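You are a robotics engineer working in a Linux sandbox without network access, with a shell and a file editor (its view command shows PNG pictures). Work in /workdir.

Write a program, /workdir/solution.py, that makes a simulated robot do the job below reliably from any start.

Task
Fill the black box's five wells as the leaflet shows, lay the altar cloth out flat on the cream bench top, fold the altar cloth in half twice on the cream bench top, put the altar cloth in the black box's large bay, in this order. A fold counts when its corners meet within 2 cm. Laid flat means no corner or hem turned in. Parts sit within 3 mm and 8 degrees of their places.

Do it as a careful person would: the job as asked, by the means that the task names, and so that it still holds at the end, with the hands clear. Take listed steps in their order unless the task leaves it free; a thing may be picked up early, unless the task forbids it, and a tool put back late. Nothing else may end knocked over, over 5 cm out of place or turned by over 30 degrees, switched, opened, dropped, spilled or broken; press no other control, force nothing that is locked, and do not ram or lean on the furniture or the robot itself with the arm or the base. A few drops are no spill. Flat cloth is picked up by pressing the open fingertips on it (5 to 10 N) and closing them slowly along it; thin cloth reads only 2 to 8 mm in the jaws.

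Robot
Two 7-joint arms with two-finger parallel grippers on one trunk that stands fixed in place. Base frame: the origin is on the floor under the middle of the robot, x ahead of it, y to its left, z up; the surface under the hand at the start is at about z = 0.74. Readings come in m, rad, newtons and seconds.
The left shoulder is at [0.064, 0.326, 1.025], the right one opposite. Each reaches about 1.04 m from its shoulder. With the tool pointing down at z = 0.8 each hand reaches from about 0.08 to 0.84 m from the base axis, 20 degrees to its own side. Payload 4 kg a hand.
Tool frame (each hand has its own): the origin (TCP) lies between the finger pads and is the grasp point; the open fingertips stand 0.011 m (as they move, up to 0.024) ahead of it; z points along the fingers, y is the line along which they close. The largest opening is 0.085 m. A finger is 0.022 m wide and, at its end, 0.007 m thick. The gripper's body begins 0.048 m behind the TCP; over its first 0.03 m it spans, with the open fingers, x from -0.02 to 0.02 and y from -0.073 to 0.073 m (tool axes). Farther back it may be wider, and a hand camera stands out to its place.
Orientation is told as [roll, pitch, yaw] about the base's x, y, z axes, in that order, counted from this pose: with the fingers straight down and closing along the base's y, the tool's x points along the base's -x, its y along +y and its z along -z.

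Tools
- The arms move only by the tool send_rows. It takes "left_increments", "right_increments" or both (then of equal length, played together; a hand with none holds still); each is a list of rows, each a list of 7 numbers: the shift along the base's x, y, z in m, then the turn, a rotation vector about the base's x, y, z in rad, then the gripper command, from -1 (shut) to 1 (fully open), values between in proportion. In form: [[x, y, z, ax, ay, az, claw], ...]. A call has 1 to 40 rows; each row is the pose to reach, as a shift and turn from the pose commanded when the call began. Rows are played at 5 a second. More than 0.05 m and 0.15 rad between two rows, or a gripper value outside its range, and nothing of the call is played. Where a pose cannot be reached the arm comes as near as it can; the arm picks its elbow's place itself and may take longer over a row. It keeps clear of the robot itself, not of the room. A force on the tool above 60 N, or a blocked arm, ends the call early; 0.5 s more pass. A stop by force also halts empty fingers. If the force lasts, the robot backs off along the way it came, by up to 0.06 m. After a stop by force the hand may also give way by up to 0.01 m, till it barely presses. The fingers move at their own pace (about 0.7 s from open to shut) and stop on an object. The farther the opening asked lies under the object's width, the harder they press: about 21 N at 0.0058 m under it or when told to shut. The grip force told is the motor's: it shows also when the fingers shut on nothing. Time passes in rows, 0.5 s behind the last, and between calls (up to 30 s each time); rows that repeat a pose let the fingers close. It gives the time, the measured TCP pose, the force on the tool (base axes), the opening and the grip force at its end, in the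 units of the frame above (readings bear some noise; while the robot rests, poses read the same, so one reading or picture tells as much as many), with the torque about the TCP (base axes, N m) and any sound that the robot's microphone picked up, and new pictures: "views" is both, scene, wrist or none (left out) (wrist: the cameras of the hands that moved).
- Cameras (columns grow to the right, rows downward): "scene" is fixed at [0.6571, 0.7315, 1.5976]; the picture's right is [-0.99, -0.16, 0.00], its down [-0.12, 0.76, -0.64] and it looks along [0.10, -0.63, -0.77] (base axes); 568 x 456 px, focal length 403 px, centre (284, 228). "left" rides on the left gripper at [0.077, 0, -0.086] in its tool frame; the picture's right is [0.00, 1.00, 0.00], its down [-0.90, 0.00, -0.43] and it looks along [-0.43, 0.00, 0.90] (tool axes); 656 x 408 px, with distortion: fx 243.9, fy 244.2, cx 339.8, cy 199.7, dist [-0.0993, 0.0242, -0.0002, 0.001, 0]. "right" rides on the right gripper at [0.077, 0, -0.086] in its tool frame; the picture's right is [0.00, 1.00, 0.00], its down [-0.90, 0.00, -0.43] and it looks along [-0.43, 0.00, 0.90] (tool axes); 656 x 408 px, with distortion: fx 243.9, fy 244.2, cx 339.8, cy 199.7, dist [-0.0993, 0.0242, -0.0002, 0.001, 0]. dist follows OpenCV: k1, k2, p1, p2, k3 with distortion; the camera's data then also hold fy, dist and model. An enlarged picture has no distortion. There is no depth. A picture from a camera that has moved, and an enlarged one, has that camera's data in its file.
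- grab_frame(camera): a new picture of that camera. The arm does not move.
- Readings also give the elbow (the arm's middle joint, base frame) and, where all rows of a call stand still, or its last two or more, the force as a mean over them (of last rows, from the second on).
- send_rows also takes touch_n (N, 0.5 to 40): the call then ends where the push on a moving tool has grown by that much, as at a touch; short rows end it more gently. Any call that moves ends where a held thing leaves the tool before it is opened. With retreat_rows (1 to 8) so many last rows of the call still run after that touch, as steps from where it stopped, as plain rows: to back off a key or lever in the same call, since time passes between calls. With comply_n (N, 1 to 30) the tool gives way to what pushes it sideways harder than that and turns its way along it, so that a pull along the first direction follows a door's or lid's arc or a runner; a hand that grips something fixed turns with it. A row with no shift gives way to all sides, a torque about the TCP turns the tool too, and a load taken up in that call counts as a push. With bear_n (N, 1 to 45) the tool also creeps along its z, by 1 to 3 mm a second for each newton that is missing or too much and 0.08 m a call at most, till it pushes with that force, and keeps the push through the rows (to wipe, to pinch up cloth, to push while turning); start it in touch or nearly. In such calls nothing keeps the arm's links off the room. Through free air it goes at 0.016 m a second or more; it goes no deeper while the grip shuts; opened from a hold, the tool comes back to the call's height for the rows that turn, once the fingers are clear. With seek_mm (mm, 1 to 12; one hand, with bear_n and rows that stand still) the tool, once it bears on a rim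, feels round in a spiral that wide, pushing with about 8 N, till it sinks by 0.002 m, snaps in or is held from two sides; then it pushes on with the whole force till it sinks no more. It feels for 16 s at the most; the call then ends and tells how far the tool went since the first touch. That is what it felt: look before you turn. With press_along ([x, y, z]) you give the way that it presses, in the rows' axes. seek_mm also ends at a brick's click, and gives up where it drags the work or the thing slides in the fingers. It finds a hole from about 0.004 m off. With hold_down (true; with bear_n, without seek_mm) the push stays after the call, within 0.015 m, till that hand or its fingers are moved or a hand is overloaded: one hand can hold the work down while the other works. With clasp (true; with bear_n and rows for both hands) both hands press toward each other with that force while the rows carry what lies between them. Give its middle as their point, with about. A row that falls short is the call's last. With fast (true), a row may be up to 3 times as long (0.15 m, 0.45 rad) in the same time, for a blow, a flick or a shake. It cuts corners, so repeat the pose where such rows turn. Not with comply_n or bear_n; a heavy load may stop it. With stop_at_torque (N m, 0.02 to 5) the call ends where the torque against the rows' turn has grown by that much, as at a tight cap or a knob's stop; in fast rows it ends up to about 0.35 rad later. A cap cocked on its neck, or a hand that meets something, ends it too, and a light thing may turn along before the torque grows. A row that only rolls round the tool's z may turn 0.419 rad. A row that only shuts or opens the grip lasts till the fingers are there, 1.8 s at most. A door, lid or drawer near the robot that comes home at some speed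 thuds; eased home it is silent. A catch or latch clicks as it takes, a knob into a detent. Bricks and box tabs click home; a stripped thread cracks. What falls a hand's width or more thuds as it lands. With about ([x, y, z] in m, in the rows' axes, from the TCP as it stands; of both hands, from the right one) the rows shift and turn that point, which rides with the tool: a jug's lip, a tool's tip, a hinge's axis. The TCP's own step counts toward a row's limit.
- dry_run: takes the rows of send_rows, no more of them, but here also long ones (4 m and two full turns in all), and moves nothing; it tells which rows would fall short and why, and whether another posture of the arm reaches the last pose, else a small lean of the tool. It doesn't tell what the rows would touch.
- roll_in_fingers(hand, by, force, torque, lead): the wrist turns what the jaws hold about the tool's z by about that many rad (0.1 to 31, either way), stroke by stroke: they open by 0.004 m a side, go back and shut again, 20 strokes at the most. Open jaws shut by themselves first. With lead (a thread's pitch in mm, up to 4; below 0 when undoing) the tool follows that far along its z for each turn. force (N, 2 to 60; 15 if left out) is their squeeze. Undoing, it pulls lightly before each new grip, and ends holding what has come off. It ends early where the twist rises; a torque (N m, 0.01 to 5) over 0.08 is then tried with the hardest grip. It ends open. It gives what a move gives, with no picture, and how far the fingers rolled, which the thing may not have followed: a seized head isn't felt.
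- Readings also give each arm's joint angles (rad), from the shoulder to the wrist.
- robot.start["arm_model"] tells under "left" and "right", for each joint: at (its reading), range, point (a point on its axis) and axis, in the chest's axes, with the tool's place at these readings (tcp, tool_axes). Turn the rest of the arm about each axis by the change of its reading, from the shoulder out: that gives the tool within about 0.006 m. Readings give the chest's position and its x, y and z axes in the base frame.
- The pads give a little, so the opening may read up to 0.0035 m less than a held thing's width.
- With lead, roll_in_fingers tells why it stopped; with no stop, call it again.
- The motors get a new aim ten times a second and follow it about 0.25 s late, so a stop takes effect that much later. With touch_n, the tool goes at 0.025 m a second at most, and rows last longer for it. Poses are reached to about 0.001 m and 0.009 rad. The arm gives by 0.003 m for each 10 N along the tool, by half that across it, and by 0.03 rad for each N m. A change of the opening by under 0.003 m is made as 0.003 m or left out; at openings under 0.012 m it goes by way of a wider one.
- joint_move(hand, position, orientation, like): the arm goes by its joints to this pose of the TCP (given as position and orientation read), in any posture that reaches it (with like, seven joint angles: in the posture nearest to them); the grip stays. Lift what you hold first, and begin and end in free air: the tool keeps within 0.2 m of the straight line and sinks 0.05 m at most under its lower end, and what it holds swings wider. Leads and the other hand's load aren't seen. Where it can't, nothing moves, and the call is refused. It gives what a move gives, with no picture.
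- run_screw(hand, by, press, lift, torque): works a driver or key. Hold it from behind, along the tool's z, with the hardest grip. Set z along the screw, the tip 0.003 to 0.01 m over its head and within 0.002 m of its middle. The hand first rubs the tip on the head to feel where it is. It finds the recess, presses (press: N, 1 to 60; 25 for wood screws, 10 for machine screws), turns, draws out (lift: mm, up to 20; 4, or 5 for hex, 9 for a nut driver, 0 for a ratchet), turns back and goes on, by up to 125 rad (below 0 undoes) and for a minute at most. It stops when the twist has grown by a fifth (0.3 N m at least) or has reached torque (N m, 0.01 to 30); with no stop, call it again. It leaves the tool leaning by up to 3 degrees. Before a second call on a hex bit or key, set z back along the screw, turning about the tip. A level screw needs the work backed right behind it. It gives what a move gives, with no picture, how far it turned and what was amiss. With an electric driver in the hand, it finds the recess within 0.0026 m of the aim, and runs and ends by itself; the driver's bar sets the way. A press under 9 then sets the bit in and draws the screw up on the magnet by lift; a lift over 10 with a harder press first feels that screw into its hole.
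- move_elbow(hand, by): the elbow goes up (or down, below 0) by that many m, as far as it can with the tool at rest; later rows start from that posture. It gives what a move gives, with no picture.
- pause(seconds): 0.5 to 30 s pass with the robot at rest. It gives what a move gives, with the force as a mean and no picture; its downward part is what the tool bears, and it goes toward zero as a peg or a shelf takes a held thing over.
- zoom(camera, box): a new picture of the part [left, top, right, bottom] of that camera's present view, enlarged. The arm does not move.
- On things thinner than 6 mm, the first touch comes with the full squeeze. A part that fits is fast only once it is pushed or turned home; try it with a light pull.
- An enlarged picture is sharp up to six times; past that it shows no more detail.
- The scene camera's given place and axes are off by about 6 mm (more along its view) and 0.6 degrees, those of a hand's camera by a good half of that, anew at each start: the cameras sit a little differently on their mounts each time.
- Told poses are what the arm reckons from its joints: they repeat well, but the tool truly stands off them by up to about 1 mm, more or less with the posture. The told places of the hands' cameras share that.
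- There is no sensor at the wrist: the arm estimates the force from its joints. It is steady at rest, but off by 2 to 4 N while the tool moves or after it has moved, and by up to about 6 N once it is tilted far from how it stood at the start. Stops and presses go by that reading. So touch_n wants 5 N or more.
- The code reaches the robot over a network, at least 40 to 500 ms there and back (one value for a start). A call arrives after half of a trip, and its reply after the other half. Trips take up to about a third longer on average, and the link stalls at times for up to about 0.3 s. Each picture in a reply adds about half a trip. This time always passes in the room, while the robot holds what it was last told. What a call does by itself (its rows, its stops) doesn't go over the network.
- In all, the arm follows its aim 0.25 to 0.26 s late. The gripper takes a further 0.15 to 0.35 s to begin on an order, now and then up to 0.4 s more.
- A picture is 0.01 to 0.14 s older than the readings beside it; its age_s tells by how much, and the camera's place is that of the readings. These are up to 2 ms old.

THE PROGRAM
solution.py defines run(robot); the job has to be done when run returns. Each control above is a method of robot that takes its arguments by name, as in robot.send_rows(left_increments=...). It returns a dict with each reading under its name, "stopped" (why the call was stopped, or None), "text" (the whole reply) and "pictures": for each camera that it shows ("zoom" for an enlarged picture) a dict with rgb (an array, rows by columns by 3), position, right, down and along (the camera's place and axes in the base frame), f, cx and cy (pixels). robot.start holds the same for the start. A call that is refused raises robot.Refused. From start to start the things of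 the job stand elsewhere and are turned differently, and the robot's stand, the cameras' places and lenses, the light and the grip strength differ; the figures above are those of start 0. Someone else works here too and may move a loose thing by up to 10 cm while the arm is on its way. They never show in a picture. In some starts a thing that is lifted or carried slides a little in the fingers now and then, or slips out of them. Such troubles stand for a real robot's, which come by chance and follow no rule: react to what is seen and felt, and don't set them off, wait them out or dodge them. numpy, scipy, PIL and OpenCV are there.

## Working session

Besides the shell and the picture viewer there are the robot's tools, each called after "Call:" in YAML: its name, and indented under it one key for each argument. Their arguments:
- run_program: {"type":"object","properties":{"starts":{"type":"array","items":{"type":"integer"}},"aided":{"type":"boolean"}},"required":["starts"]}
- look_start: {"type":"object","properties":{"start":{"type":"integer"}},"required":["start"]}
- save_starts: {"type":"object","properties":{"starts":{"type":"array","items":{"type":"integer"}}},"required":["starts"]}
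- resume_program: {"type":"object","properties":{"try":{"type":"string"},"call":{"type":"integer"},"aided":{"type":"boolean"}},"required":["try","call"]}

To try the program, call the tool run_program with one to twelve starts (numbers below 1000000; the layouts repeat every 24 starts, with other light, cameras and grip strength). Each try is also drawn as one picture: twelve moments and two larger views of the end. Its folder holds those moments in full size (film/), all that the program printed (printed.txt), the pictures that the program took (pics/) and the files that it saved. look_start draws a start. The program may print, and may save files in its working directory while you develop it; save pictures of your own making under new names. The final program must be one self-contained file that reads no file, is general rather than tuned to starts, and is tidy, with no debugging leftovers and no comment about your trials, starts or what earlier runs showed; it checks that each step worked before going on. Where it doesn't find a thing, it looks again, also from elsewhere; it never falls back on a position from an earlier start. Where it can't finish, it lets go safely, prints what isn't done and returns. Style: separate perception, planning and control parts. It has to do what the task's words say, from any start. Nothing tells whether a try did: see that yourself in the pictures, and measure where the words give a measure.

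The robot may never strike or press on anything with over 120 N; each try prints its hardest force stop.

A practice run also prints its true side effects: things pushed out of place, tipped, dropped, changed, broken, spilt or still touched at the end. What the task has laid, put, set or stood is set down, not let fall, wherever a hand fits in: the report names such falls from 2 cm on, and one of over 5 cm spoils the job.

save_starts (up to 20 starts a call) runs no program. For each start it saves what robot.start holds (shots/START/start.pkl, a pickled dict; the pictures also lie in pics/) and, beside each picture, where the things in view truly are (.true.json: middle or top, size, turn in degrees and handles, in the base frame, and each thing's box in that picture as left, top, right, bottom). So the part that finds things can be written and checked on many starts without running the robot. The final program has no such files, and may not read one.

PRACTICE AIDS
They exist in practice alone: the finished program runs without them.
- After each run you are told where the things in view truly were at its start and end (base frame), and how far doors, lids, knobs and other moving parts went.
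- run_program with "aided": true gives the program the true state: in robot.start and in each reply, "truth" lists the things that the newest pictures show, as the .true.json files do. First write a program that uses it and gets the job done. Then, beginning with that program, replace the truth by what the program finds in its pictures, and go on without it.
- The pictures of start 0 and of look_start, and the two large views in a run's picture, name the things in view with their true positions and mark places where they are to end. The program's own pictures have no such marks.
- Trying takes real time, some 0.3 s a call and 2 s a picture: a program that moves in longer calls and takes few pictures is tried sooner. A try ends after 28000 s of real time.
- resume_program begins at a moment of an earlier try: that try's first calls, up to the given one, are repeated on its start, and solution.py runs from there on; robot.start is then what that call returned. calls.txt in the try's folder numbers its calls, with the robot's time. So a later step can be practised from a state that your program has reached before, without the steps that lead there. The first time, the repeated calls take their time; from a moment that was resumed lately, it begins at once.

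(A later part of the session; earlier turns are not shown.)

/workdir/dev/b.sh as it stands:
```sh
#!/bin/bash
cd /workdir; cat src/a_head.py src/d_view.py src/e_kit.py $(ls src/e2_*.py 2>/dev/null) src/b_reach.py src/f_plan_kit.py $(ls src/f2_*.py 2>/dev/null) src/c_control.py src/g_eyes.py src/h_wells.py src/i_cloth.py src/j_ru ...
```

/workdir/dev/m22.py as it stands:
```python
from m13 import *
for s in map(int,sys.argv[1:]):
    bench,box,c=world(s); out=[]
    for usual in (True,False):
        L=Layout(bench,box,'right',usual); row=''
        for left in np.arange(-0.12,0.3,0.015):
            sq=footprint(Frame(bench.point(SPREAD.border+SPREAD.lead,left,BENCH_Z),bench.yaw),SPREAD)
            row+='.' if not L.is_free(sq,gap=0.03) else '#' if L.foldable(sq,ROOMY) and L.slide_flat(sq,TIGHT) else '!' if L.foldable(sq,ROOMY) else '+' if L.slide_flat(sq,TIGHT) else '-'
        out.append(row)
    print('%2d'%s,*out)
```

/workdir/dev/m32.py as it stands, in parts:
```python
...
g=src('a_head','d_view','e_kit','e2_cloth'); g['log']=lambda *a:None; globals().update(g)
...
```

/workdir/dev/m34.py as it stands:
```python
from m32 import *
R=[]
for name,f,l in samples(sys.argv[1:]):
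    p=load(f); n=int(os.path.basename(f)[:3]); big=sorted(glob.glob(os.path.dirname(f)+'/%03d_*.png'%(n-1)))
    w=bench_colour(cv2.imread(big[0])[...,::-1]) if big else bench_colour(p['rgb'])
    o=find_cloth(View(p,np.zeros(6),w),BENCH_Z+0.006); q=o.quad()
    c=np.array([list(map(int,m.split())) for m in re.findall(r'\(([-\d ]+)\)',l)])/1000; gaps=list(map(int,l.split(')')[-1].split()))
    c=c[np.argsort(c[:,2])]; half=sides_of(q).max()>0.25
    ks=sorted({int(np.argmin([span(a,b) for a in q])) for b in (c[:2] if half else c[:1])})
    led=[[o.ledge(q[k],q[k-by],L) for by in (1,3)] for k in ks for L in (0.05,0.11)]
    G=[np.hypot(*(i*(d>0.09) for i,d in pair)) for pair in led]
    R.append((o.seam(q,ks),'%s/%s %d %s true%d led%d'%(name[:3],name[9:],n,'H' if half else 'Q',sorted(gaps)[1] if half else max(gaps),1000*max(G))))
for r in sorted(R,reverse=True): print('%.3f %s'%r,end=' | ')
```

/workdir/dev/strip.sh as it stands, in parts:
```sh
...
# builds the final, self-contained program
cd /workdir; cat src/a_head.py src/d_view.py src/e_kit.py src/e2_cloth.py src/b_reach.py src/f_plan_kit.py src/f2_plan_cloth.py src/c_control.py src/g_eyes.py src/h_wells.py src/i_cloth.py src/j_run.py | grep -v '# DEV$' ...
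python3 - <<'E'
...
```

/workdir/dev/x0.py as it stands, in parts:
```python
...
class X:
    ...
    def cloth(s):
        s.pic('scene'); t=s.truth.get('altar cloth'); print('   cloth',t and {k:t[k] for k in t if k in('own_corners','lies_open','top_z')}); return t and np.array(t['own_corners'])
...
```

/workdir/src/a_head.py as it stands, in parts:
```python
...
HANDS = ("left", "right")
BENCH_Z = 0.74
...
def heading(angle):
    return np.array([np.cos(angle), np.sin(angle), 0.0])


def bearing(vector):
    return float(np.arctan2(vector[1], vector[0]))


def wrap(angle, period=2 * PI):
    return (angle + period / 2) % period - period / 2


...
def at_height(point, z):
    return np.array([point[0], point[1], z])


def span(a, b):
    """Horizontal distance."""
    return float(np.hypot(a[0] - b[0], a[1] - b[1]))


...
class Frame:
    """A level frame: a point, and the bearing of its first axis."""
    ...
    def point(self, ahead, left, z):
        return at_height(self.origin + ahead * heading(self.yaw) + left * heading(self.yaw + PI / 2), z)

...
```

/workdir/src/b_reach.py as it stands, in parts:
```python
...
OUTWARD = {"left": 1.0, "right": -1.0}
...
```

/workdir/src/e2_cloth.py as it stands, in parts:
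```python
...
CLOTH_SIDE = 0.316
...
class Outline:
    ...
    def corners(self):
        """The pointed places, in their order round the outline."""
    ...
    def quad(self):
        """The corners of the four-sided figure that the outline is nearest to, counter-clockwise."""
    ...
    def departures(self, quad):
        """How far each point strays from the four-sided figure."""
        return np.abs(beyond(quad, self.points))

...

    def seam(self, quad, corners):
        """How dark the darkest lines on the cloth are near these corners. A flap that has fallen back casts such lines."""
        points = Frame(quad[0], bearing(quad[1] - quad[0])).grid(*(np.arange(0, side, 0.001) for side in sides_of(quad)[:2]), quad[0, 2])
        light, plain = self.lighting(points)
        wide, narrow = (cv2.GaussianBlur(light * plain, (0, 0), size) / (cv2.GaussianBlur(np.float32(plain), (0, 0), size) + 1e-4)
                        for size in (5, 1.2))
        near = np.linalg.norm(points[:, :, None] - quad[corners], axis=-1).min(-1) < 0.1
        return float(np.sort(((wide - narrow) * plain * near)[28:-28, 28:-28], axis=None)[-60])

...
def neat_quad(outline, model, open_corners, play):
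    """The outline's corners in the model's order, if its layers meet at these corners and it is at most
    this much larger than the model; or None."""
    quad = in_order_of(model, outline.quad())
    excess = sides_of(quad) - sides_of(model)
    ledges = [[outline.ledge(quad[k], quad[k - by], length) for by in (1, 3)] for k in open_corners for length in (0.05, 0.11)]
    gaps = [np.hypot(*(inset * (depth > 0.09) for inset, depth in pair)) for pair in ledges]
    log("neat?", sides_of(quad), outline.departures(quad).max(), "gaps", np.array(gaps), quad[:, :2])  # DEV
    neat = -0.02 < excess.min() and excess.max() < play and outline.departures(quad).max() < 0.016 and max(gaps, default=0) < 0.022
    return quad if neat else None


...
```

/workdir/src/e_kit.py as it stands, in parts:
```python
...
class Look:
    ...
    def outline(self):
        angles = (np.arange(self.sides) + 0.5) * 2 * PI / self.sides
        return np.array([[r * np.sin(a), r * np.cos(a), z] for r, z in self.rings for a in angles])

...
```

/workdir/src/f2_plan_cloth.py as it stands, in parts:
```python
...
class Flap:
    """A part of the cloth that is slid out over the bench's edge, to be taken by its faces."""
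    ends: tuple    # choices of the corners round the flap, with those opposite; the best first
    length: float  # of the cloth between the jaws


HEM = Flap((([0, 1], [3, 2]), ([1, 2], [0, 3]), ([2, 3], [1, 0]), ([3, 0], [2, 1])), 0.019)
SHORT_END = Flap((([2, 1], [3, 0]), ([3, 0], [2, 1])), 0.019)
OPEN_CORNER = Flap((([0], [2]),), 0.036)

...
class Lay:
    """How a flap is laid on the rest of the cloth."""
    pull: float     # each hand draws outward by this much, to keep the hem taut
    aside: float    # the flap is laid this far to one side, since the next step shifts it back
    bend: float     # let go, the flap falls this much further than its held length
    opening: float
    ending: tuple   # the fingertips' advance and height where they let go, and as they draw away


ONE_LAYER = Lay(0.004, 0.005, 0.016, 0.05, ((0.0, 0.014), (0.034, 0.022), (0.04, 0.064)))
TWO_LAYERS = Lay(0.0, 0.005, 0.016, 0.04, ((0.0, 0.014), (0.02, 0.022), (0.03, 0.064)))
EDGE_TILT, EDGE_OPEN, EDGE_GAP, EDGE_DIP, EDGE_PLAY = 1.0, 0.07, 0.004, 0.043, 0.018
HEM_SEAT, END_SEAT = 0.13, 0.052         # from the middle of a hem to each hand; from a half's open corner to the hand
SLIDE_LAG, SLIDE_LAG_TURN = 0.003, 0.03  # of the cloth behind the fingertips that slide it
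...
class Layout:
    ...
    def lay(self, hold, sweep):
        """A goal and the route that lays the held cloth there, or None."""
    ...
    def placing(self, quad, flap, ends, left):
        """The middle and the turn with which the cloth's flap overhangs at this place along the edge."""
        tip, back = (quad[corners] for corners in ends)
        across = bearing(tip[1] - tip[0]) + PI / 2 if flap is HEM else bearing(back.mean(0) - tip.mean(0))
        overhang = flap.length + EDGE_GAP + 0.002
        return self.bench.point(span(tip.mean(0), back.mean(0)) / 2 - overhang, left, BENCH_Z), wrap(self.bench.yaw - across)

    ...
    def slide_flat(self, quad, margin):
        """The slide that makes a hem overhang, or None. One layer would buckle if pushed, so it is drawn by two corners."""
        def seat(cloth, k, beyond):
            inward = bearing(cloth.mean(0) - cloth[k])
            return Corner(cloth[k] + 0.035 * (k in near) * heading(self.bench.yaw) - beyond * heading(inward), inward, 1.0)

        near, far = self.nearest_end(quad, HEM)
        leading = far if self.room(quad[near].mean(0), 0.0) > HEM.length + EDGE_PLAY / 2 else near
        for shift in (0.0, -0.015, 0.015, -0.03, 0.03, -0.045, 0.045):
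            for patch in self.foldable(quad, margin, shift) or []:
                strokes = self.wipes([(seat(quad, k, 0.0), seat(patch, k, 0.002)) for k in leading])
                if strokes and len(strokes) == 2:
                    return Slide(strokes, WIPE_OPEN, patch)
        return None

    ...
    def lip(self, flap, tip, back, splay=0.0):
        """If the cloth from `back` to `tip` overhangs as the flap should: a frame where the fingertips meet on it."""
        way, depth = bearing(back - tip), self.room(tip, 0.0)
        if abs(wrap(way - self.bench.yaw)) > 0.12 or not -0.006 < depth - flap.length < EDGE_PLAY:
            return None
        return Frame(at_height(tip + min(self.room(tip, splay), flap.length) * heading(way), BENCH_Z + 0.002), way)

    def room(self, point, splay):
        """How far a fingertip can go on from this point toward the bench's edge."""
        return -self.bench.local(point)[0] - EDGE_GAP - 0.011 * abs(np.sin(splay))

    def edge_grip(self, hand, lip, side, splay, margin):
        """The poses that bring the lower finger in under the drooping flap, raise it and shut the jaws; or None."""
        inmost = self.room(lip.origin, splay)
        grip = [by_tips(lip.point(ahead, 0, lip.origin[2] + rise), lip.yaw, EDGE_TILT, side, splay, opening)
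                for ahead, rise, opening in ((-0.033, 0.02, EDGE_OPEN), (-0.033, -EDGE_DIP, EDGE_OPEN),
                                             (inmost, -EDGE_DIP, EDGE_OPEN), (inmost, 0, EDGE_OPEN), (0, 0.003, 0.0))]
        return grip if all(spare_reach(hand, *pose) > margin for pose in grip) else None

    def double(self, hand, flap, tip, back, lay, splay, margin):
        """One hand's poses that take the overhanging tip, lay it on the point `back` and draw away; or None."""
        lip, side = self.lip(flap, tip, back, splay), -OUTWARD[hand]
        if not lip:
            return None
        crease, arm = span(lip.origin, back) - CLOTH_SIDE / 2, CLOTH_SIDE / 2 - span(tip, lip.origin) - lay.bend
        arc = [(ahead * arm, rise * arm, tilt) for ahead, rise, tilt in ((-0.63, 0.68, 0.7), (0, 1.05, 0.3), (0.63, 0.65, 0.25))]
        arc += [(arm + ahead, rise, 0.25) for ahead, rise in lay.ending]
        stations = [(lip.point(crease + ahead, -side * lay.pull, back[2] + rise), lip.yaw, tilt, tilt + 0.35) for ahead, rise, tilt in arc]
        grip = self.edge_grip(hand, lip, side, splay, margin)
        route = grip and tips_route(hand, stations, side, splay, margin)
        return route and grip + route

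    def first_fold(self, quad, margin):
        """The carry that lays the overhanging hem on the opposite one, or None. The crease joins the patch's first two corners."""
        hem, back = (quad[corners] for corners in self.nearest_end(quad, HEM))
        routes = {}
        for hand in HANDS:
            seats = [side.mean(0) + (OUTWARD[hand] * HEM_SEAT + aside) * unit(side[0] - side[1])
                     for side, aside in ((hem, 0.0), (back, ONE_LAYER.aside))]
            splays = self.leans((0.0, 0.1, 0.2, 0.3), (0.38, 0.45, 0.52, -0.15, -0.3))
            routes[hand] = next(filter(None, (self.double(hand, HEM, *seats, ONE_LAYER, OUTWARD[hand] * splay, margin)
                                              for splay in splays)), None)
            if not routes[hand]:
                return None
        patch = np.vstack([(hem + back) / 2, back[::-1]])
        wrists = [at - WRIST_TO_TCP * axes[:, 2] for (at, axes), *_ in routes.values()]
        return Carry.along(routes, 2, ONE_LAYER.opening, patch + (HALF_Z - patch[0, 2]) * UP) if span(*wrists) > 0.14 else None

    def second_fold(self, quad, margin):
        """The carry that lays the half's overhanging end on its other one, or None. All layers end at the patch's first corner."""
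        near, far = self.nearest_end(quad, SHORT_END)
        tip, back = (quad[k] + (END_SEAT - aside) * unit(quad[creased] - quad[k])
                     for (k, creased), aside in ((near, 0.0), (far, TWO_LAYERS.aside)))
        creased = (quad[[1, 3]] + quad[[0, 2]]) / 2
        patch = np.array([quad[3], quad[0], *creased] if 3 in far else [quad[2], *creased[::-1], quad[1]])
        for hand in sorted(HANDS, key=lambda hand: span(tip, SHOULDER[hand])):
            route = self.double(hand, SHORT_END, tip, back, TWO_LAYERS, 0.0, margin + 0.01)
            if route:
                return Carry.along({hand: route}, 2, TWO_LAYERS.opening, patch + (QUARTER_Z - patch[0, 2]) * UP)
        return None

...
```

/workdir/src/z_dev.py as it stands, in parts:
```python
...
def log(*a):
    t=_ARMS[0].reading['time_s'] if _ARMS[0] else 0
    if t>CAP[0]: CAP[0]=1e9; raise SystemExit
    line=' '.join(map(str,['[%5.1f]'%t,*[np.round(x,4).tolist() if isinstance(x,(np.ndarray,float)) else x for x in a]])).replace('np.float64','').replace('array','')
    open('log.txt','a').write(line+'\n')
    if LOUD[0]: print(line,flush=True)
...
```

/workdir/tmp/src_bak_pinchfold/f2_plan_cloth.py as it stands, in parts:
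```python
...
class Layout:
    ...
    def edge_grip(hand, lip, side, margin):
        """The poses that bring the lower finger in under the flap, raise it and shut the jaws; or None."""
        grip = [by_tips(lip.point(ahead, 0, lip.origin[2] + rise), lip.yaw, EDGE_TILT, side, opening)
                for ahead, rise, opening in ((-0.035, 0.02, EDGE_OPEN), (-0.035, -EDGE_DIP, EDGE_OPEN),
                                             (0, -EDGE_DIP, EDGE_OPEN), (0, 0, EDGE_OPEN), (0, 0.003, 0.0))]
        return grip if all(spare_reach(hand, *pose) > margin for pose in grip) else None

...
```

```bash
cd /workdir && python3 - <<'E'
def sub(f,a,b,n=1):
    s=open(f).read(); assert s.count(a)>=1,(f,a); assert n==0 or s.count(a)==n,(f,a,s.count(a)); open(f,'w').write(s.replace(a,b))
sub('src/e2_cloth.py','.min(-1) < 0.1\n','.min(-1) < 0.08\n')
sub('src/e2_cloth.py','''    neat = -0.02 < excess.min() and excess.max() < play and outline.departures(quad).max() < 0.016 and max(gaps, default=0) < 0.022
''','''    log("seam", outline.seam(quad, open_corners))  # DEV
    neat = (-0.02 < excess.min() and excess.max() < play and outline.departures(quad).max() < 0.016
            and max(gaps) < 0.022 and outline.seam(quad, open_corners) < 0.05)
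''')
P='src/f2_plan_cloth.py'
sub(P,'''    pull: float     # each hand draws outward by this much, to keep the hem taut
    aside: float    # the flap is laid this far to one side, since the next step shifts it back
    bend: float     # let go, the flap falls this much further than its held length
''','''    aside: float    # the flap is laid this far to one side, since the next step shifts it back
    short: float    # the fingertips stop this short of the far end; let go, the flap falls on to there
''')
sub(P,'''ONE_LAYER = Lay(0.004, 0.005, 0.016, 0.05, ((0.0, 0.014), (0.034, 0.022), (0.04, 0.064)))
TWO_LAYERS = Lay(0.0, 0.005, 0.016, 0.04, ((0.0, 0.014), (0.02, 0.022), (0.03, 0.064)))
EDGE_TILT, EDGE_OPEN, EDGE_GAP, EDGE_DIP, EDGE_PLAY = 1.0, 0.07, 0.004, 0.043, 0.018
HEM_SEAT, END_SEAT = 0.13, 0.052 ''','''ONE_LAYER = Lay(0.003, 0.035, 0.05, ((0.0, 0.014), (0.038, 0.022), (0.044, 0.064)))
TWO_LAYERS = Lay(0.005, 0.035, 0.04, ((0.0, 0.014), (0.02, 0.022), (0.03, 0.064)))
EDGE_TILT, EDGE_OPEN, EDGE_GAP, EDGE_DIP = 1.0, 0.07, 0.004, 0.043
HEM_SEAT, END_SEAT = 0.13, 0.063 ''')
sub(P,'''    length: float  # of the cloth between the jaws
''','''    length: float  # of the cloth between the jaws
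    play: float    # by which that may be off
''')
sub(P,'[2, 1])), 0.019)\nSHORT_END','[2, 1])), 0.022, 0.007)\nSHORT_END')
sub(P,'[2, 1])), 0.019)\nOPEN','[2, 1])), 0.022, 0.007)\nOPEN')
sub(P,'[2]),), 0.036)','[2]),), 0.038, 0.009)')
sub(P,'overhang = flap.length + EDGE_GAP + 0.002','overhang = flap.length + EDGE_GAP')
sub(P,'''        way, depth = bearing(back - tip), self.room(tip, 0.0)
        if abs(wrap(way - self.bench.yaw)) > 0.12 or not -0.006 < depth - flap.length < EDGE_PLAY:
            return None
        return Frame(at_height(tip + min(self.room(tip, splay), flap.length) * heading(way), BENCH_Z + 0.002), way)
''','''        way = bearing(back - tip)
        if abs(wrap(way - self.bench.yaw)) > 0.12 or abs(self.room(tip, 0.0) - flap.length) > flap.play:
            return None
        return Frame(at_height(tip + self.room(tip, splay) * heading(way), BENCH_Z + 0.002), way)
''')
sub(P,'''        inmost = self.room(lip.origin, splay)
''','')
sub(P,'(inmost, -EDGE_DIP, EDGE_OPEN), (inmost, 0, EDGE_OPEN)','(0, -EDGE_DIP, EDGE_OPEN), (0, 0, EDGE_OPEN)')
sub(P,'''    def double(self, hand, flap, tip, back, lay, splay, margin):
        """One hand's poses that take the overhanging tip, lay it on the point `back` and draw away; or None."""''','''    def double(self, hand, flap, tip, back, lay, margin, splay=0.0, pull=0.0):
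        """One hand's poses that take the overhanging tip, draw it outward by `pull`, lay it on the point `back`
        and draw away; or None."""''')
sub(P,'''        crease, arm = span(lip.origin, back) - CLOTH_SIDE / 2, CLOTH_SIDE / 2 - span(tip, lip.origin) - lay.bend
        arc = [(ahead * arm, rise * arm, tilt) for ahead, rise, tilt in ((-0.63, 0.68, 0.7), (0, 1.05, 0.3), (0.63, 0.65, 0.25))]
        arc += [(arm + ahead, rise, 0.25) for ahead, rise in lay.ending]
        stations = [(lip.point(crease + ahead, -side * lay.pull,''','''        crease, arm = span(lip.origin, back) - CLOTH_SIDE / 2, CLOTH_SIDE / 2 - span(tip, lip.origin)
        arc = [(ahead * arm, rise * arm, tilt) for ahead, rise, tilt in ((-0.56, 0.6, 0.7), (0, 0.92, 0.3), (0.56, 0.575, 0.25))]
        arc += [(CLOTH_SIDE / 2 - lay.short + ahead, rise, 0.25) for ahead, rise in lay.ending]
        stations = [(lip.point(crease + ahead, -side * pull,''')
sub(P,'''        routes = {}
        for hand in HANDS:
            seats''','''        routes, pull = {}, 0.003 + (CLOTH_SIDE - span(*hem)) / 2
        for hand in HANDS:
            seats''')
sub(P,'*seats, ONE_LAYER, OUTWARD[hand] * splay, margin)','*seats, ONE_LAYER, margin, OUTWARD[hand] * splay, pull)')
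sub(P,'TWO_LAYERS, 0.0, margin + 0.01)','TWO_LAYERS, margin + 0.01)')
sub(P,'> HEM.length + EDGE_PLAY / 2 else near','> HEM.length + HEM.play else near')
E
grep -n "EDGE_PLAY" src/*.py; cd dev; python3 m34.py 092 098 100 | cut -c1-400
```

```text
0.180 098/9 214 Q true140 led0 | 0.135 100/21 180 Q true26 led20 | 0.095 100/2 187 Q true17 led9 | 0.074 092/3 159 H true63 led0 | 0.052 100/22 169 H true76 led3 | 0.026 098/9 238 Q true193 led0 | 0.021 098/9 194 H true10 led0 | 0.016 100/12 141 H true13 led4 | 0.013 100/19 143 H true12 led0 | 0.011 100/10 143 H true12 led4 | 0.011 100/2 166 H true22 led4 | 0.011 100/5 144 H true12 led0 | 0.010 10
```

```bash
cd /workdir && python3 - <<'E'
def sub(f,a,b,n=1):
    s=open(f).read(); assert s.count(a)>=1,(f,a); assert n==0 or s.count(a)==n,(f,a,s.count(a)); open(f,'w').write(s.replace(a,b))
F='src/e2_cloth.py'
sub(F,'''    def seam(self, quad, corners):
        """How dark the darkest lines on the cloth are near these corners. A flap that has fallen back casts such lines."""''','''    def fallen_back(self, quad):
        """A flap that has fallen back casts dark lines on the cloth. The number of the corner nearest to such lines, or None."""''')
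sub(F,'''        near = np.linalg.norm(points[:, :, None] - quad[corners], axis=-1).min(-1) < 0.08
        return float(np.sort(((wide - narrow) * plain * near)[28:-28, 28:-28], axis=None)[-60])
''','''        inner = np.s_[30:-30, 30:-30]
        lines = points[inner][((wide - narrow) * plain)[inner] > 0.045]
        log("lines", len(lines))  # DEV
        return int(np.linalg.norm(quad - lines.mean(0), axis=1).argmin()) if len(lines) > 100 else None
''')
sub(F,'''    log("seam", outline.seam(quad, open_corners))  # DEV
''','')
sub(F,'outline.seam(quad, open_corners) < 0.05','outline.fallen_back(quad) not in open_corners')
sub('dev/m34.py','R.append((o.seam(q,ks),',"N=[]; g['log']=lambda a,n:N.append(n); fb=o.fallen_back(q); R.append((N[0],str((fb,ks))+")
E
cd dev; python3 m34.py 092 098 099 100 | cut -c1-600
```

```text
989.000 (3, [2])100/21 180 Q true26 led20 | 926.000 (3, [2])100/2 187 Q true17 led9 | 891.000 (3, [2, 3])092/3 159 H true63 led0 | 783.000 (3, [3])098/9 238 Q true193 led0 | 716.000 (2, [1, 2])100/22 169 H true76 led3 | 652.000 (3, [3])098/9 214 Q true140 led0 | 8.000 (None, [3])099/4 197 Q true12 led12 | 1.000 (None, [3])099/6 188 Q true12 led7 | 0.000 (None, [3])099/18 184 Q true20 led12 | 0.000 (None, [2])100/10 164 Q true15 led5 | 0.000 (None, [2])099/9 187 Q true18 led11 | 0.000 (None, [2])099/7 190 Q true13 led9 | 0.000 (None, [2])099/3 184 Q true14 led9 | 0.000 (None, [2])099/22 307 Q t
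```

```bash
cd /workdir/dev && cat m13.py | head -20; time python3 m22.py 0 2 8 14 22 23 17; cd ..; cat dev/cap.py; dev/b.sh cap
```

```text
import sys,time; sys.path.insert(0,'dev'); from L import *
g=src('a_head','d_view','e_kit','e2_cloth','b_reach','f_plan_kit','f2_plan_cloth'); globals().update(g)
def world(s):
    T={}
    for f in glob.glob(f'/workdir/shots/{s}/pics/*.true.json'):
        j=json.load(open(f))
        for t in (j if isinstance(j,list) else j['things']): T[t['name']]=t
    b=T['cream bench top']; yaw=wrap(np.radians(b['yaw']),PI); top=np.array(b.get('top',b.get('centre')))
    bench=Frame(heading(yaw)*(top@heading(yaw)-0.36),yaw)
    bx=T['altar kit box']; by=np.radians(bx['yaw']); box=Frame(at_height(np.array(bx['centre'])-0.026*heading(by),0.745),by)
    return bench,box,np.array(T['altar cloth']['own_corners'])
def fmt(bench,plan):
    hold,goal,route=plan
    return '%s turn %.0f goal %s way %.0f'%({h[0]:(bench.local(p.point).round(2).tolist(),round(np.degrees(wrap(p.facing-bench.yaw))),round(p.lean,2)) for h,p in hold.pinches.items()},np.degrees(wrap(goal.yaw-hold.line.yaw)),bench.local(goal.origin).round(2).tolist(),np.degrees(wrap(goal.yaw-bench.yaw)))
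if __name__=='__main__':
  for s in map(int,sys.argv[1:]):
    bench,box,c=world(s); L=Layout(bench,box,'right'); print('== start',s)
    C=[Corner(c[0],bench.yaw-1.0,1),Corner(c[1],bench.yaw+0.6,1),Corner(c[2]+0.15*heading(bench.yaw-1.9),bench.yaw+1.1,1)]
    for i in (0,1):
        t=time.process_time(); r=L.spread(C[i],C[i+1]); print('pair',i,bool(r),'%.1f s'%(time.process_time()-t))
 0 .........###++++------------ .........######++++---------
 2 ....###########++++--------- ....##############++++------
 8 ..........##++++------------ ..........#####++++---------
14 ................+++--------- ................##++++------
22 ..............#++++--------- ..............####++++------
23 ...........####++++--------- ...........#######++++------
17 ........#######++++--------- ........##########++++------
CAP[0]=480; DEBUG=False; STOP=9
real	0m13.273s
user	0m13.260s
sys	0m0.148s
```

Call:
run_program:
  starts: [2,21,22,8,10,41,25,33,35,42,44,47]
  aided: true

```text
start 2: the program ran to its end; ended at 354 s after 180 calls; force stops 0; side effects: none; picture: runs/101_start2/film.png
truly, at the start (base frame, m): altar kit box middle [0.755, -0.391, 0.757], turned -94.0 degrees; votive candle middle [0.599, -0.431, 0.769], turned -86.0 degrees; moon oil bottle middle [0.596, -0.214, 0.779], turned -100.0 degrees; rose salt jar middle [0.687, -0.594, 0.771], turned -80.0 degrees; jade point middle [0.576, -0.368, 0.776], turned -62.0 degrees; incense tube middle [0.633, -0.563, 0.772], turned -98.0 degrees; altar cloth middle [0.727, 0.249, 0.761], its own corners [[0.628, 0.323, 0.742], [0.646, 0.175, 0.741], [0.698, 0.128, 0.741], [0.849, 0.28, 0.741]], 33% lying open; cream bench top top [0.9, -0.05, 0.74], turned 180.0 degrees; black box's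 large bay top [0.757, -0.365, 0.744], turned 176.0 degrees
truly, at the end (base frame, m): altar kit box middle [0.756, -0.39, 0.757], turned -94.0 degrees; votive candle middle [0.83, -0.501, 0.781], turned -37.0 degrees; moon oil bottle middle [0.788, -0.497, 0.791], turned -101.0 degrees; rose salt jar middle [0.747, -0.495, 0.783], turned -60.0 degrees; jade point middle [0.706, -0.492, 0.788], turned -64.0 degrees; incense tube middle [0.667, -0.489, 0.784], turned -98.0 degrees; altar cloth middle [0.756, -0.363, 0.748], its own corners [[0.683, -0.436, 0.747], [0.685, -0.438, 0.747], [0.685, -0.434, 0.754], [0.684, -0.436, 0.745]], 27% lying open; cream bench top top [0.9, -0.05, 0.74], turned 180.0 degrees; black box's large bay top [0.758, -0.364, 0.744], turned 176.0 degrees
The job is done.

start 21: the program ran to its end; ended at 319 s after 160 calls; force stops 0; side effects: none; picture: runs/101_start21/film.png
truly, at the start (base frame, m): altar kit box middle [0.765, -0.282, 0.757], turned -92.0 degrees; votive candle middle [0.607, -0.344, 0.769], turned -88.0 degrees; moon oil bottle middle [0.574, -0.158, 0.779], turned -84.0 degrees; rose salt jar middle [0.713, -0.532, 0.771], turned -72.0 degrees; jade point middle [0.581, -0.259, 0.776], turned -80.0 degrees; incense tube middle [0.616, -0.422, 0.772], turned -89.0 degrees; altar cloth middle [0.727, 0.349, 0.761], its own corners [[0.628, 0.423, 0.742], [0.646, 0.275, 0.741], [0.698, 0.228, 0.741], [0.849, 0.38, 0.741]], 33% lying open; cream bench top top [0.9, 0.05, 0.74], turned 180.0 degrees; black box's large bay top [0.766, -0.256, 0.744], turned 178.0 degrees
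truly, at the end (base frame, m): altar kit box middle [0.766, -0.282, 0.757], turned -92.0 degrees; votive candle middle [0.843, -0.39, 0.781], turned -87.0 degrees; moon oil bottle middle [0.801, -0.389, 0.791], turned -82.0 degrees; rose salt jar middle [0.76, -0.387, 0.783], turned -73.0 degrees; jade point middle [0.719, -0.386, 0.788], turned -62.0 degrees; incense tube middle [0.679, -0.384, 0.784], turned -89.0 degrees; altar cloth middle [0.763, -0.255, 0.747], its own corners [[0.695, -0.333, 0.747], [0.694, -0.332, 0.748], [0.694, -0.325, 0.752], [0.698, -0.331, 0.745]], 26% lying open; cream bench top top [0.9, 0.05, 0.74], turned 180.0 degrees; black box's large bay top [0.767, -0.256, 0.744], turned 178.0 degrees
The job is done.

start 22: the program ran to its end; ended at 358 s after 189 calls; force stops 0; side effects: none; picture: runs/101_start22/film.png
truly, at the start (base frame, m): altar kit box middle [0.749, -0.249, 0.757], turned -92.0 degrees; votive candle middle [0.585, -0.2, 0.769], turned -75.0 degrees; moon oil bottle middle [0.6, -0.142, 0.779], turned -109.0 degrees; rose salt jar middle [0.595, -0.387, 0.771], turned -60.0 degrees; jade point middle [0.632, -0.057, 0.776], turned -61.0 degrees; incense tube middle [0.599, -0.322, 0.772], turned -101.0 degrees; altar cloth middle [0.727, 0.449, 0.761], its own corners [[0.628, 0.523, 0.742], [0.646, 0.375, 0.741], [0.698, 0.328, 0.741], [0.849, 0.48, 0.741]], 33% lying open; cream bench top top [0.9, 0.15, 0.74], turned 180.0 degrees; black box's large bay top [0.75, -0.223, 0.744], turned 178.0 degrees
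truly, at the end (base frame, m): altar kit box middle [0.749, -0.252, 0.757], turned -92.0 degrees; votive candle middle [0.827, -0.359, 0.781], turned -95.0 degrees; moon oil bottle middle [0.785, -0.358, 0.791], turned -109.0 degrees; rose salt jar middle [0.744, -0.357, 0.783], turned -59.0 degrees; jade point middle [0.703, -0.355, 0.788], turned -62.0 degrees; incense tube middle [0.664, -0.354, 0.784], turned -102.0 degrees; altar cloth middle [0.746, -0.228, 0.748], its own corners [[0.686, -0.306, 0.747], [0.674, -0.301, 0.747], [0.673, -0.294, 0.752], [0.675, -0.305, 0.745]], 27% lying open; cream bench top top [0.9, 0.15, 0.74], turned 180.0 degrees; black box's large bay top [0.75, -0.226, 0.744], turned 178.0 degrees
The job is done.

start 8: the program ran to its end; ended at 448 s after 194 calls; force stops 0; side effects: none; picture: runs/101_start8/film.png
truly, at the start (base frame, m): altar kit box middle [0.735, -0.328, 0.757], turned -110.0 degrees; votive candle middle [0.531, -0.289, 0.769], turned -89.0 degrees; moon oil bottle middle [0.663, -0.066, 0.779], turned -89.0 degrees; rose salt jar middle [0.534, -0.389, 0.771], turned -90.0 degrees; jade point middle [0.549, -0.215, 0.776], turned -67.0 degrees; incense tube middle [0.543, -0.345, 0.772], turned -92.0 degrees; altar cloth middle [0.677, 0.399, 0.761], its own corners [[0.578, 0.473, 0.742], [0.596, 0.325, 0.741], [0.648, 0.278, 0.741], [0.799, 0.43, 0.741]], 33% lying open; cream bench top top [0.85, 0.1, 0.74], turned 180.0 degrees; black box's large bay top [0.743, -0.303, 0.744], turned 160.0 degrees
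truly, at the end (base frame, m): altar kit box middle [0.735, -0.329, 0.757], turned -110.0 degrees; votive candle middle [0.777, -0.455, 0.781], turned -89.0 degrees; moon oil bottle middle [0.737, -0.441, 0.791], turned -98.0 degrees; rose salt jar middle [0.698, -0.427, 0.783], turned -160.0 degrees; jade point middle [0.66, -0.414, 0.788], turned -80.0 degrees; incense tube middle [0.623, -0.401, 0.784], turned -93.0 degrees; altar cloth middle [0.736, -0.303, 0.748], its own corners [[0.649, -0.356, 0.747], [0.647, -0.355, 0.748], [0.65, -0.346, 0.752], [0.644, -0.358, 0.745]], 27% lying open; cream bench top top [0.85, 0.1, 0.74], turned 180.0 degrees; black box's large bay top [0.744, -0.304, 0.744], turned 160.0 degrees
The job is done.

start 10: the program ran to its end; ended at 371 s after 186 calls; force stops 0; side effects: none; picture: runs/101_start10/film.png
truly, at the start (base frame, m): altar kit box middle [0.746, -0.335, 0.757], turned -88.0 degrees; votive candle middle [0.596, -0.269, 0.769], turned -90.0 degrees; moon oil bottle middle [0.611, -0.131, 0.779], turned -124.0 degrees; rose salt jar middle [0.709, -0.552, 0.771], turned -118.0 degrees; jade point middle [0.716, -0.137, 0.776], turned -77.0 degrees; incense tube middle [0.576, -0.345, 0.772], turned -81.0 degrees; altar cloth middle [0.727, 0.349, 0.761], its own corners [[0.628, 0.423, 0.742], [0.646, 0.276, 0.741], [0.698, 0.228, 0.741], [0.849, 0.38, 0.741]], 33% lying open; cream bench top top [0.9, 0.05, 0.74], turned -180.0 degrees; black box's large bay top [0.744, -0.309, 0.744], turned -178.0 degrees
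truly, at the end (base frame, m): altar kit box middle [0.746, -0.336, 0.757], turned -88.0 degrees; votive candle middle [0.831, -0.438, 0.781], turned -80.0 degrees; moon oil bottle middle [0.789, -0.44, 0.791], turned -123.0 degrees; rose salt jar middle [0.748, -0.44, 0.783], turned -119.0 degrees; jade point middle [0.707, -0.443, 0.788], turned -58.0 degrees; incense tube middle [0.668, -0.444, 0.784], turned -80.0 degrees; altar cloth middle [0.74, -0.311, 0.748], its own corners [[0.677, -0.394, 0.747], [0.675, -0.391, 0.747], [0.675, -0.387, 0.753], [0.677, -0.395, 0.745]], 26% lying open; cream bench top top [0.9, 0.05, 0.74], turned -180.0 degrees; black box's large bay top [0.745, -0.31, 0.744], turned -178.0 degrees
The job is done.

start 41: the program ran to its end; ended at 358 s after 159 calls; force stops 0; side effects: none; picture: runs/101_start41/film.png
truly, at the start (base frame, m): altar kit box middle [0.752, -0.328, 0.757], turned -90.0 degrees; votive candle middle [0.605, -0.308, 0.769], turned -76.0 degrees; moon oil bottle middle [0.596, -0.243, 0.779], turned -86.0 degrees; rose salt jar middle [0.722, -0.507, 0.771], turned -51.0 degrees; jade point middle [0.658, -0.16, 0.776], turned -95.0 degrees; incense tube middle [0.607, -0.438, 0.772], turned -78.0 degrees; altar cloth middle [0.727, 0.349, 0.761], its own corners [[0.628, 0.423, 0.742], [0.646, 0.275, 0.741], [0.698, 0.228, 0.741], [0.849, 0.38, 0.741]], 33% lying open; cream bench top top [0.9, 0.05, 0.74], turned 180.0 degrees; black box's large bay top [0.752, -0.302, 0.744], turned 180.0 degrees
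truly, at the end (base frame, m): altar kit box middle [0.752, -0.329, 0.757], turned -90.0 degrees; votive candle middle [0.833, -0.434, 0.781], turned -67.0 degrees; moon oil bottle middle [0.791, -0.435, 0.791], turned -86.0 degrees; rose salt jar middle [0.75, -0.434, 0.783], turned -52.0 degrees; jade point middle [0.709, -0.435, 0.788], turned -60.0 degrees; incense tube middle [0.67, -0.435, 0.784], turned -78.0 degrees; altar cloth middle [0.745, -0.309, 0.747], its own corners [[0.673, -0.384, 0.746], [0.673, -0.383, 0.748], [0.674, -0.37, 0.752], [0.668, -0.38, 0.745]], 27% lying open; cream bench top top [0.9, 0.05, 0.74], turned 180.0 degrees; black box's large bay top [0.752, -0.303, 0.744], turned -180.0 degrees
The job is done.

start 25: the program ran to its end; ended at 481 s after 193 calls; force stops 0; side effects: ak cloth is still touched; picture: runs/101_start25/film.png
truly, at the start (base frame, m): altar kit box middle [0.777, -0.287, 0.757], turned -93.0 degrees; votive candle middle [0.584, -0.336, 0.769], turned -88.0 degrees; moon oil bottle middle [0.59, -0.274, 0.779], turned -99.0 degrees; rose salt jar middle [0.646, -0.513, 0.771], turned -117.0 degrees; jade point middle [0.601, -0.149, 0.776], turned -100.0 degrees; incense tube middle [0.605, -0.385, 0.772], turned -84.0 degrees; altar cloth middle [0.727, 0.349, 0.761], its own corners [[0.628, 0.423, 0.742], [0.646, 0.276, 0.741], [0.698, 0.228, 0.741], [0.849, 0.38, 0.741]], 33% lying open; cream bench top top [0.9, 0.05, 0.74], turned -180.0 degrees; black box's large bay top [0.778, -0.261, 0.744], turned 177.0 degrees
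truly, at the end (base frame, m): altar kit box middle [0.775, -0.284, 0.757], turned -93.0 degrees; votive candle middle [0.85, -0.394, 0.781], turned 162.0 degrees; moon oil bottle middle [0.808, -0.391, 0.791], turned -99.0 degrees; rose salt jar middle [0.768, -0.388, 0.783], turned -117.0 degrees; jade point middle [0.726, -0.387, 0.788], turned -123.0 degrees; incense tube middle [0.688, -0.384, 0.784], turned -84.0 degrees; altar cloth middle [0.758, 0.097, 0.777], its own corners [[0.643, 0.121, 0.834], [0.763, 0.29, 0.77], [0.623, 0.052, 0.743], [0.806, -0.075, 0.843]], 43% lying open; cream bench top top [0.9, 0.05, 0.74], turned -180.0 degrees; black box's large bay top [0.777, -0.258, 0.744], turned 177.0 degrees; leaflet middle [1.07, -0.071, 0.873], turned -82.0 degrees

start 33: the program ran to its end; ended at 357 s after 160 calls; force stops 0; side effects: none; picture: runs/101_start33/film.png
truly, at the start (base frame, m): altar kit box middle [0.701, -0.363, 0.757], turned -89.0 degrees; votive candle middle [0.539, -0.361, 0.769], turned -97.0 degrees; moon oil bottle middle [0.57, -0.167, 0.779], turned -83.0 degrees; rose salt jar middle [0.67, -0.577, 0.771], turned -113.0 degrees; jade point middle [0.536, -0.31, 0.776], turned -61.0 degrees; incense tube middle [0.543, -0.476, 0.772], turned -73.0 degrees; altar cloth middle [0.677, 0.299, 0.761], its own corners [[0.578, 0.373, 0.742], [0.596, 0.226, 0.741], [0.648, 0.178, 0.741], [0.799, 0.33, 0.741]], 33% lying open; cream bench top top [0.85, 0.0, 0.74], turned -180.0 degrees; black box's large bay top [0.701, -0.337, 0.744], turned -179.0 degrees
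truly, at the end (base frame, m): altar kit box middle [0.699, -0.36, 0.757], turned -89.0 degrees; votive candle middle [0.782, -0.464, 0.781], turned -147.0 degrees; moon oil bottle middle [0.739, -0.464, 0.791], turned -83.0 degrees; rose salt jar middle [0.698, -0.465, 0.783], turned -114.0 degrees; jade point middle [0.657, -0.465, 0.788], turned -60.0 degrees; incense tube middle [0.619, -0.466, 0.784], turned -73.0 degrees; altar cloth middle [0.696, -0.337, 0.747], its own corners [[0.624, -0.416, 0.747], [0.625, -0.412, 0.748], [0.622, -0.399, 0.753], [0.626, -0.412, 0.745]], 26% lying open; cream bench top top [0.85, 0.0, 0.74], turned -180.0 degrees; black box's large bay top [0.699, -0.334, 0.744], turned -179.0 degrees
The job is done.

start 35: the program ran to its end; ended at 426 s after 216 calls; force stops 0; side effects: none; picture: runs/101_start35/film.png
truly, at the start (base frame, m): altar kit box middle [0.762, -0.319, 0.757], turned -83.0 degrees; votive candle middle [0.548, -0.337, 0.769], turned -104.0 degrees; moon oil bottle middle [0.566, -0.14, 0.779], turned -123.0 degrees; rose salt jar middle [0.679, -0.601, 0.771], turned -96.0 degrees; jade point middle [0.598, -0.425, 0.776], turned -93.0 degrees; incense tube middle [0.544, -0.468, 0.772], turned -76.0 degrees; altar cloth middle [0.677, 0.299, 0.761], its own corners [[0.578, 0.373, 0.742], [0.596, 0.225, 0.741], [0.648, 0.178, 0.741], [0.799, 0.33, 0.741]], 33% lying open; cream bench top top [0.85, 0.0, 0.74], turned 180.0 degrees; black box's large bay top [0.76, -0.293, 0.744], turned -173.0 degrees
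truly, at the end (base frame, m): altar kit box middle [0.759, -0.321, 0.757], turned -84.0 degrees; votive candle middle [0.851, -0.417, 0.781], turned -98.0 degrees; moon oil bottle middle [0.809, -0.421, 0.791], turned -123.0 degrees; rose salt jar middle [0.768, -0.426, 0.783], turned -96.0 degrees; jade point middle [0.727, -0.43, 0.788], turned 6.0 degrees; incense tube middle [0.689, -0.435, 0.784], turned -73.0 degrees; altar cloth middle [0.753, -0.299, 0.747], its own corners [[0.692, -0.383, 0.747], [0.696, -0.384, 0.748], [0.687, -0.373, 0.752], [0.694, -0.381, 0.745]], 27% lying open; cream bench top top [0.85, 0.0, 0.74], turned 180.0 degrees; black box's large bay top [0.756, -0.295, 0.744], turned -174.0 degrees
The job is done.

start 42: the program ran to its end; ended at 350 s after 170 calls; force stops 0; side effects: none; picture: runs/101_start42/film.png
truly, at the start (base frame, m): altar kit box middle [0.697, -0.356, 0.757], turned -89.0 degrees; votive candle middle [0.549, -0.37, 0.769], turned -88.0 degrees; moon oil bottle middle [0.559, -0.249, 0.779], turned -94.0 degrees; rose salt jar middle [0.642, -0.544, 0.771], turned -111.0 degrees; jade point middle [0.553, -0.32, 0.776], turned -73.0 degrees; incense tube middle [0.53, -0.446, 0.772], turned -58.0 degrees; altar cloth middle [0.677, 0.299, 0.761], its own corners [[0.578, 0.373, 0.742], [0.596, 0.225, 0.741], [0.648, 0.178, 0.741], [0.799, 0.33, 0.741]], 33% lying open; cream bench top top [0.85, 0.0, 0.74], turned 180.0 degrees; black box's large bay top [0.697, -0.33, 0.744], turned -179.0 degrees
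truly, at the end (base frame, m): altar kit box middle [0.696, -0.355, 0.757], turned -89.0 degrees; votive candle middle [0.778, -0.459, 0.781], turned -128.0 degrees; moon oil bottle middle [0.737, -0.459, 0.791], turned -84.0 degrees; rose salt jar middle [0.695, -0.46, 0.783], turned -110.0 degrees; jade point middle [0.654, -0.46, 0.788], turned -119.0 degrees; incense tube middle [0.615, -0.46, 0.784], turned -57.0 degrees; altar cloth middle [0.692, -0.327, 0.749], its own corners [[0.628, -0.405, 0.747], [0.626, -0.41, 0.747], [0.627, -0.403, 0.752], [0.627, -0.407, 0.745]], 26% lying open; cream bench top top [0.85, 0.0, 0.74], turned 180.0 degrees; black box's large bay top [0.696, -0.329, 0.744], turned -179.0 degrees
The job is done.

start 44: the program ran to its end; ended at 331 s after 158 calls; force stops 0; side effects: none; picture: runs/101_start44/film.png
truly, at the start (base frame, m): altar kit box middle [0.765, -0.293, 0.757], turned -91.0 degrees; votive candle middle [0.615, -0.321, 0.769], turned -114.0 degrees; moon oil bottle middle [0.582, -0.135, 0.779], turned -119.0 degrees; rose salt jar middle [0.604, -0.476, 0.771], turned -101.0 degrees; jade point middle [0.593, -0.264, 0.776], turned -79.0 degrees; incense tube middle [0.589, -0.385, 0.772], turned -108.0 degrees; altar cloth middle [0.727, 0.349, 0.761], its own corners [[0.628, 0.423, 0.742], [0.646, 0.275, 0.741], [0.698, 0.228, 0.741], [0.849, 0.38, 0.741]], 33% lying open; cream bench top top [0.9, 0.05, 0.74], turned 180.0 degrees; black box's large bay top [0.765, -0.267, 0.744], turned 179.0 degrees
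truly, at the end (base frame, m): altar kit box middle [0.764, -0.288, 0.757], turned -92.0 degrees; votive candle middle [0.842, -0.395, 0.781], turned -154.0 degrees; moon oil bottle middle [0.8, -0.394, 0.791], turned -120.0 degrees; rose salt jar middle [0.76, -0.393, 0.783], turned -101.0 degrees; jade point middle [0.718, -0.392, 0.788], turned -62.0 degrees; incense tube middle [0.679, -0.391, 0.784], turned -107.0 degrees; altar cloth middle [0.768, -0.262, 0.748], its own corners [[0.7, -0.34, 0.747], [0.698, -0.34, 0.748], [0.7, -0.333, 0.753], [0.7, -0.337, 0.745]], 27% lying open; cream bench top top [0.9, 0.05, 0.74], turned 180.0 degrees; black box's large bay top [0.765, -0.262, 0.744], turned 178.0 degrees
The job is done.

start 47: the program ran to its end; ended at 321 s after 158 calls; force stops 0; side effects: none; picture: runs/101_start47/film.png
truly, at the start (base frame, m): altar kit box middle [0.749, -0.297, 0.757], turned -95.0 degrees; votive candle middle [0.575, -0.327, 0.769], turned -93.0 degrees; moon oil bottle middle [0.652, -0.113, 0.779], turned -79.0 degrees; rose salt jar middle [0.708, -0.51, 0.771], turned -103.0 degrees; jade point middle [0.595, -0.278, 0.776], turned -70.0 degrees; incense tube middle [0.572, -0.376, 0.772], turned -98.0 degrees; altar cloth middle [0.727, 0.349, 0.761], its own corners [[0.628, 0.423, 0.742], [0.646, 0.275, 0.741], [0.698, 0.228, 0.741], [0.849, 0.38, 0.741]], 33% lying open; cream bench top top [0.9, 0.05, 0.74], turned 180.0 degrees; black box's large bay top [0.751, -0.271, 0.744], turned 175.0 degrees
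truly, at the end (base frame, m): altar kit box middle [0.749, -0.292, 0.757], turned -95.0 degrees; votive candle middle [0.82, -0.404, 0.781], turned 178.0 degrees; moon oil bottle middle [0.778, -0.4, 0.791], turned -79.0 degrees; rose salt jar middle [0.737, -0.395, 0.783], turned -104.0 degrees; jade point middle [0.696, -0.392, 0.788], turned -65.0 degrees; incense tube middle [0.657, -0.388, 0.784], turned -98.0 degrees; altar cloth middle [0.756, -0.264, 0.748], its own corners [[0.676, -0.332, 0.747], [0.676, -0.333, 0.748], [0.677, -0.328, 0.753], [0.677, -0.328, 0.745]], 27% lying open; cream bench top top [0.9, 0.05, 0.74], turned 180.0 degrees; black box's large bay top [0.751, -0.266, 0.744], turned 175.0 degrees
The job is done.
```

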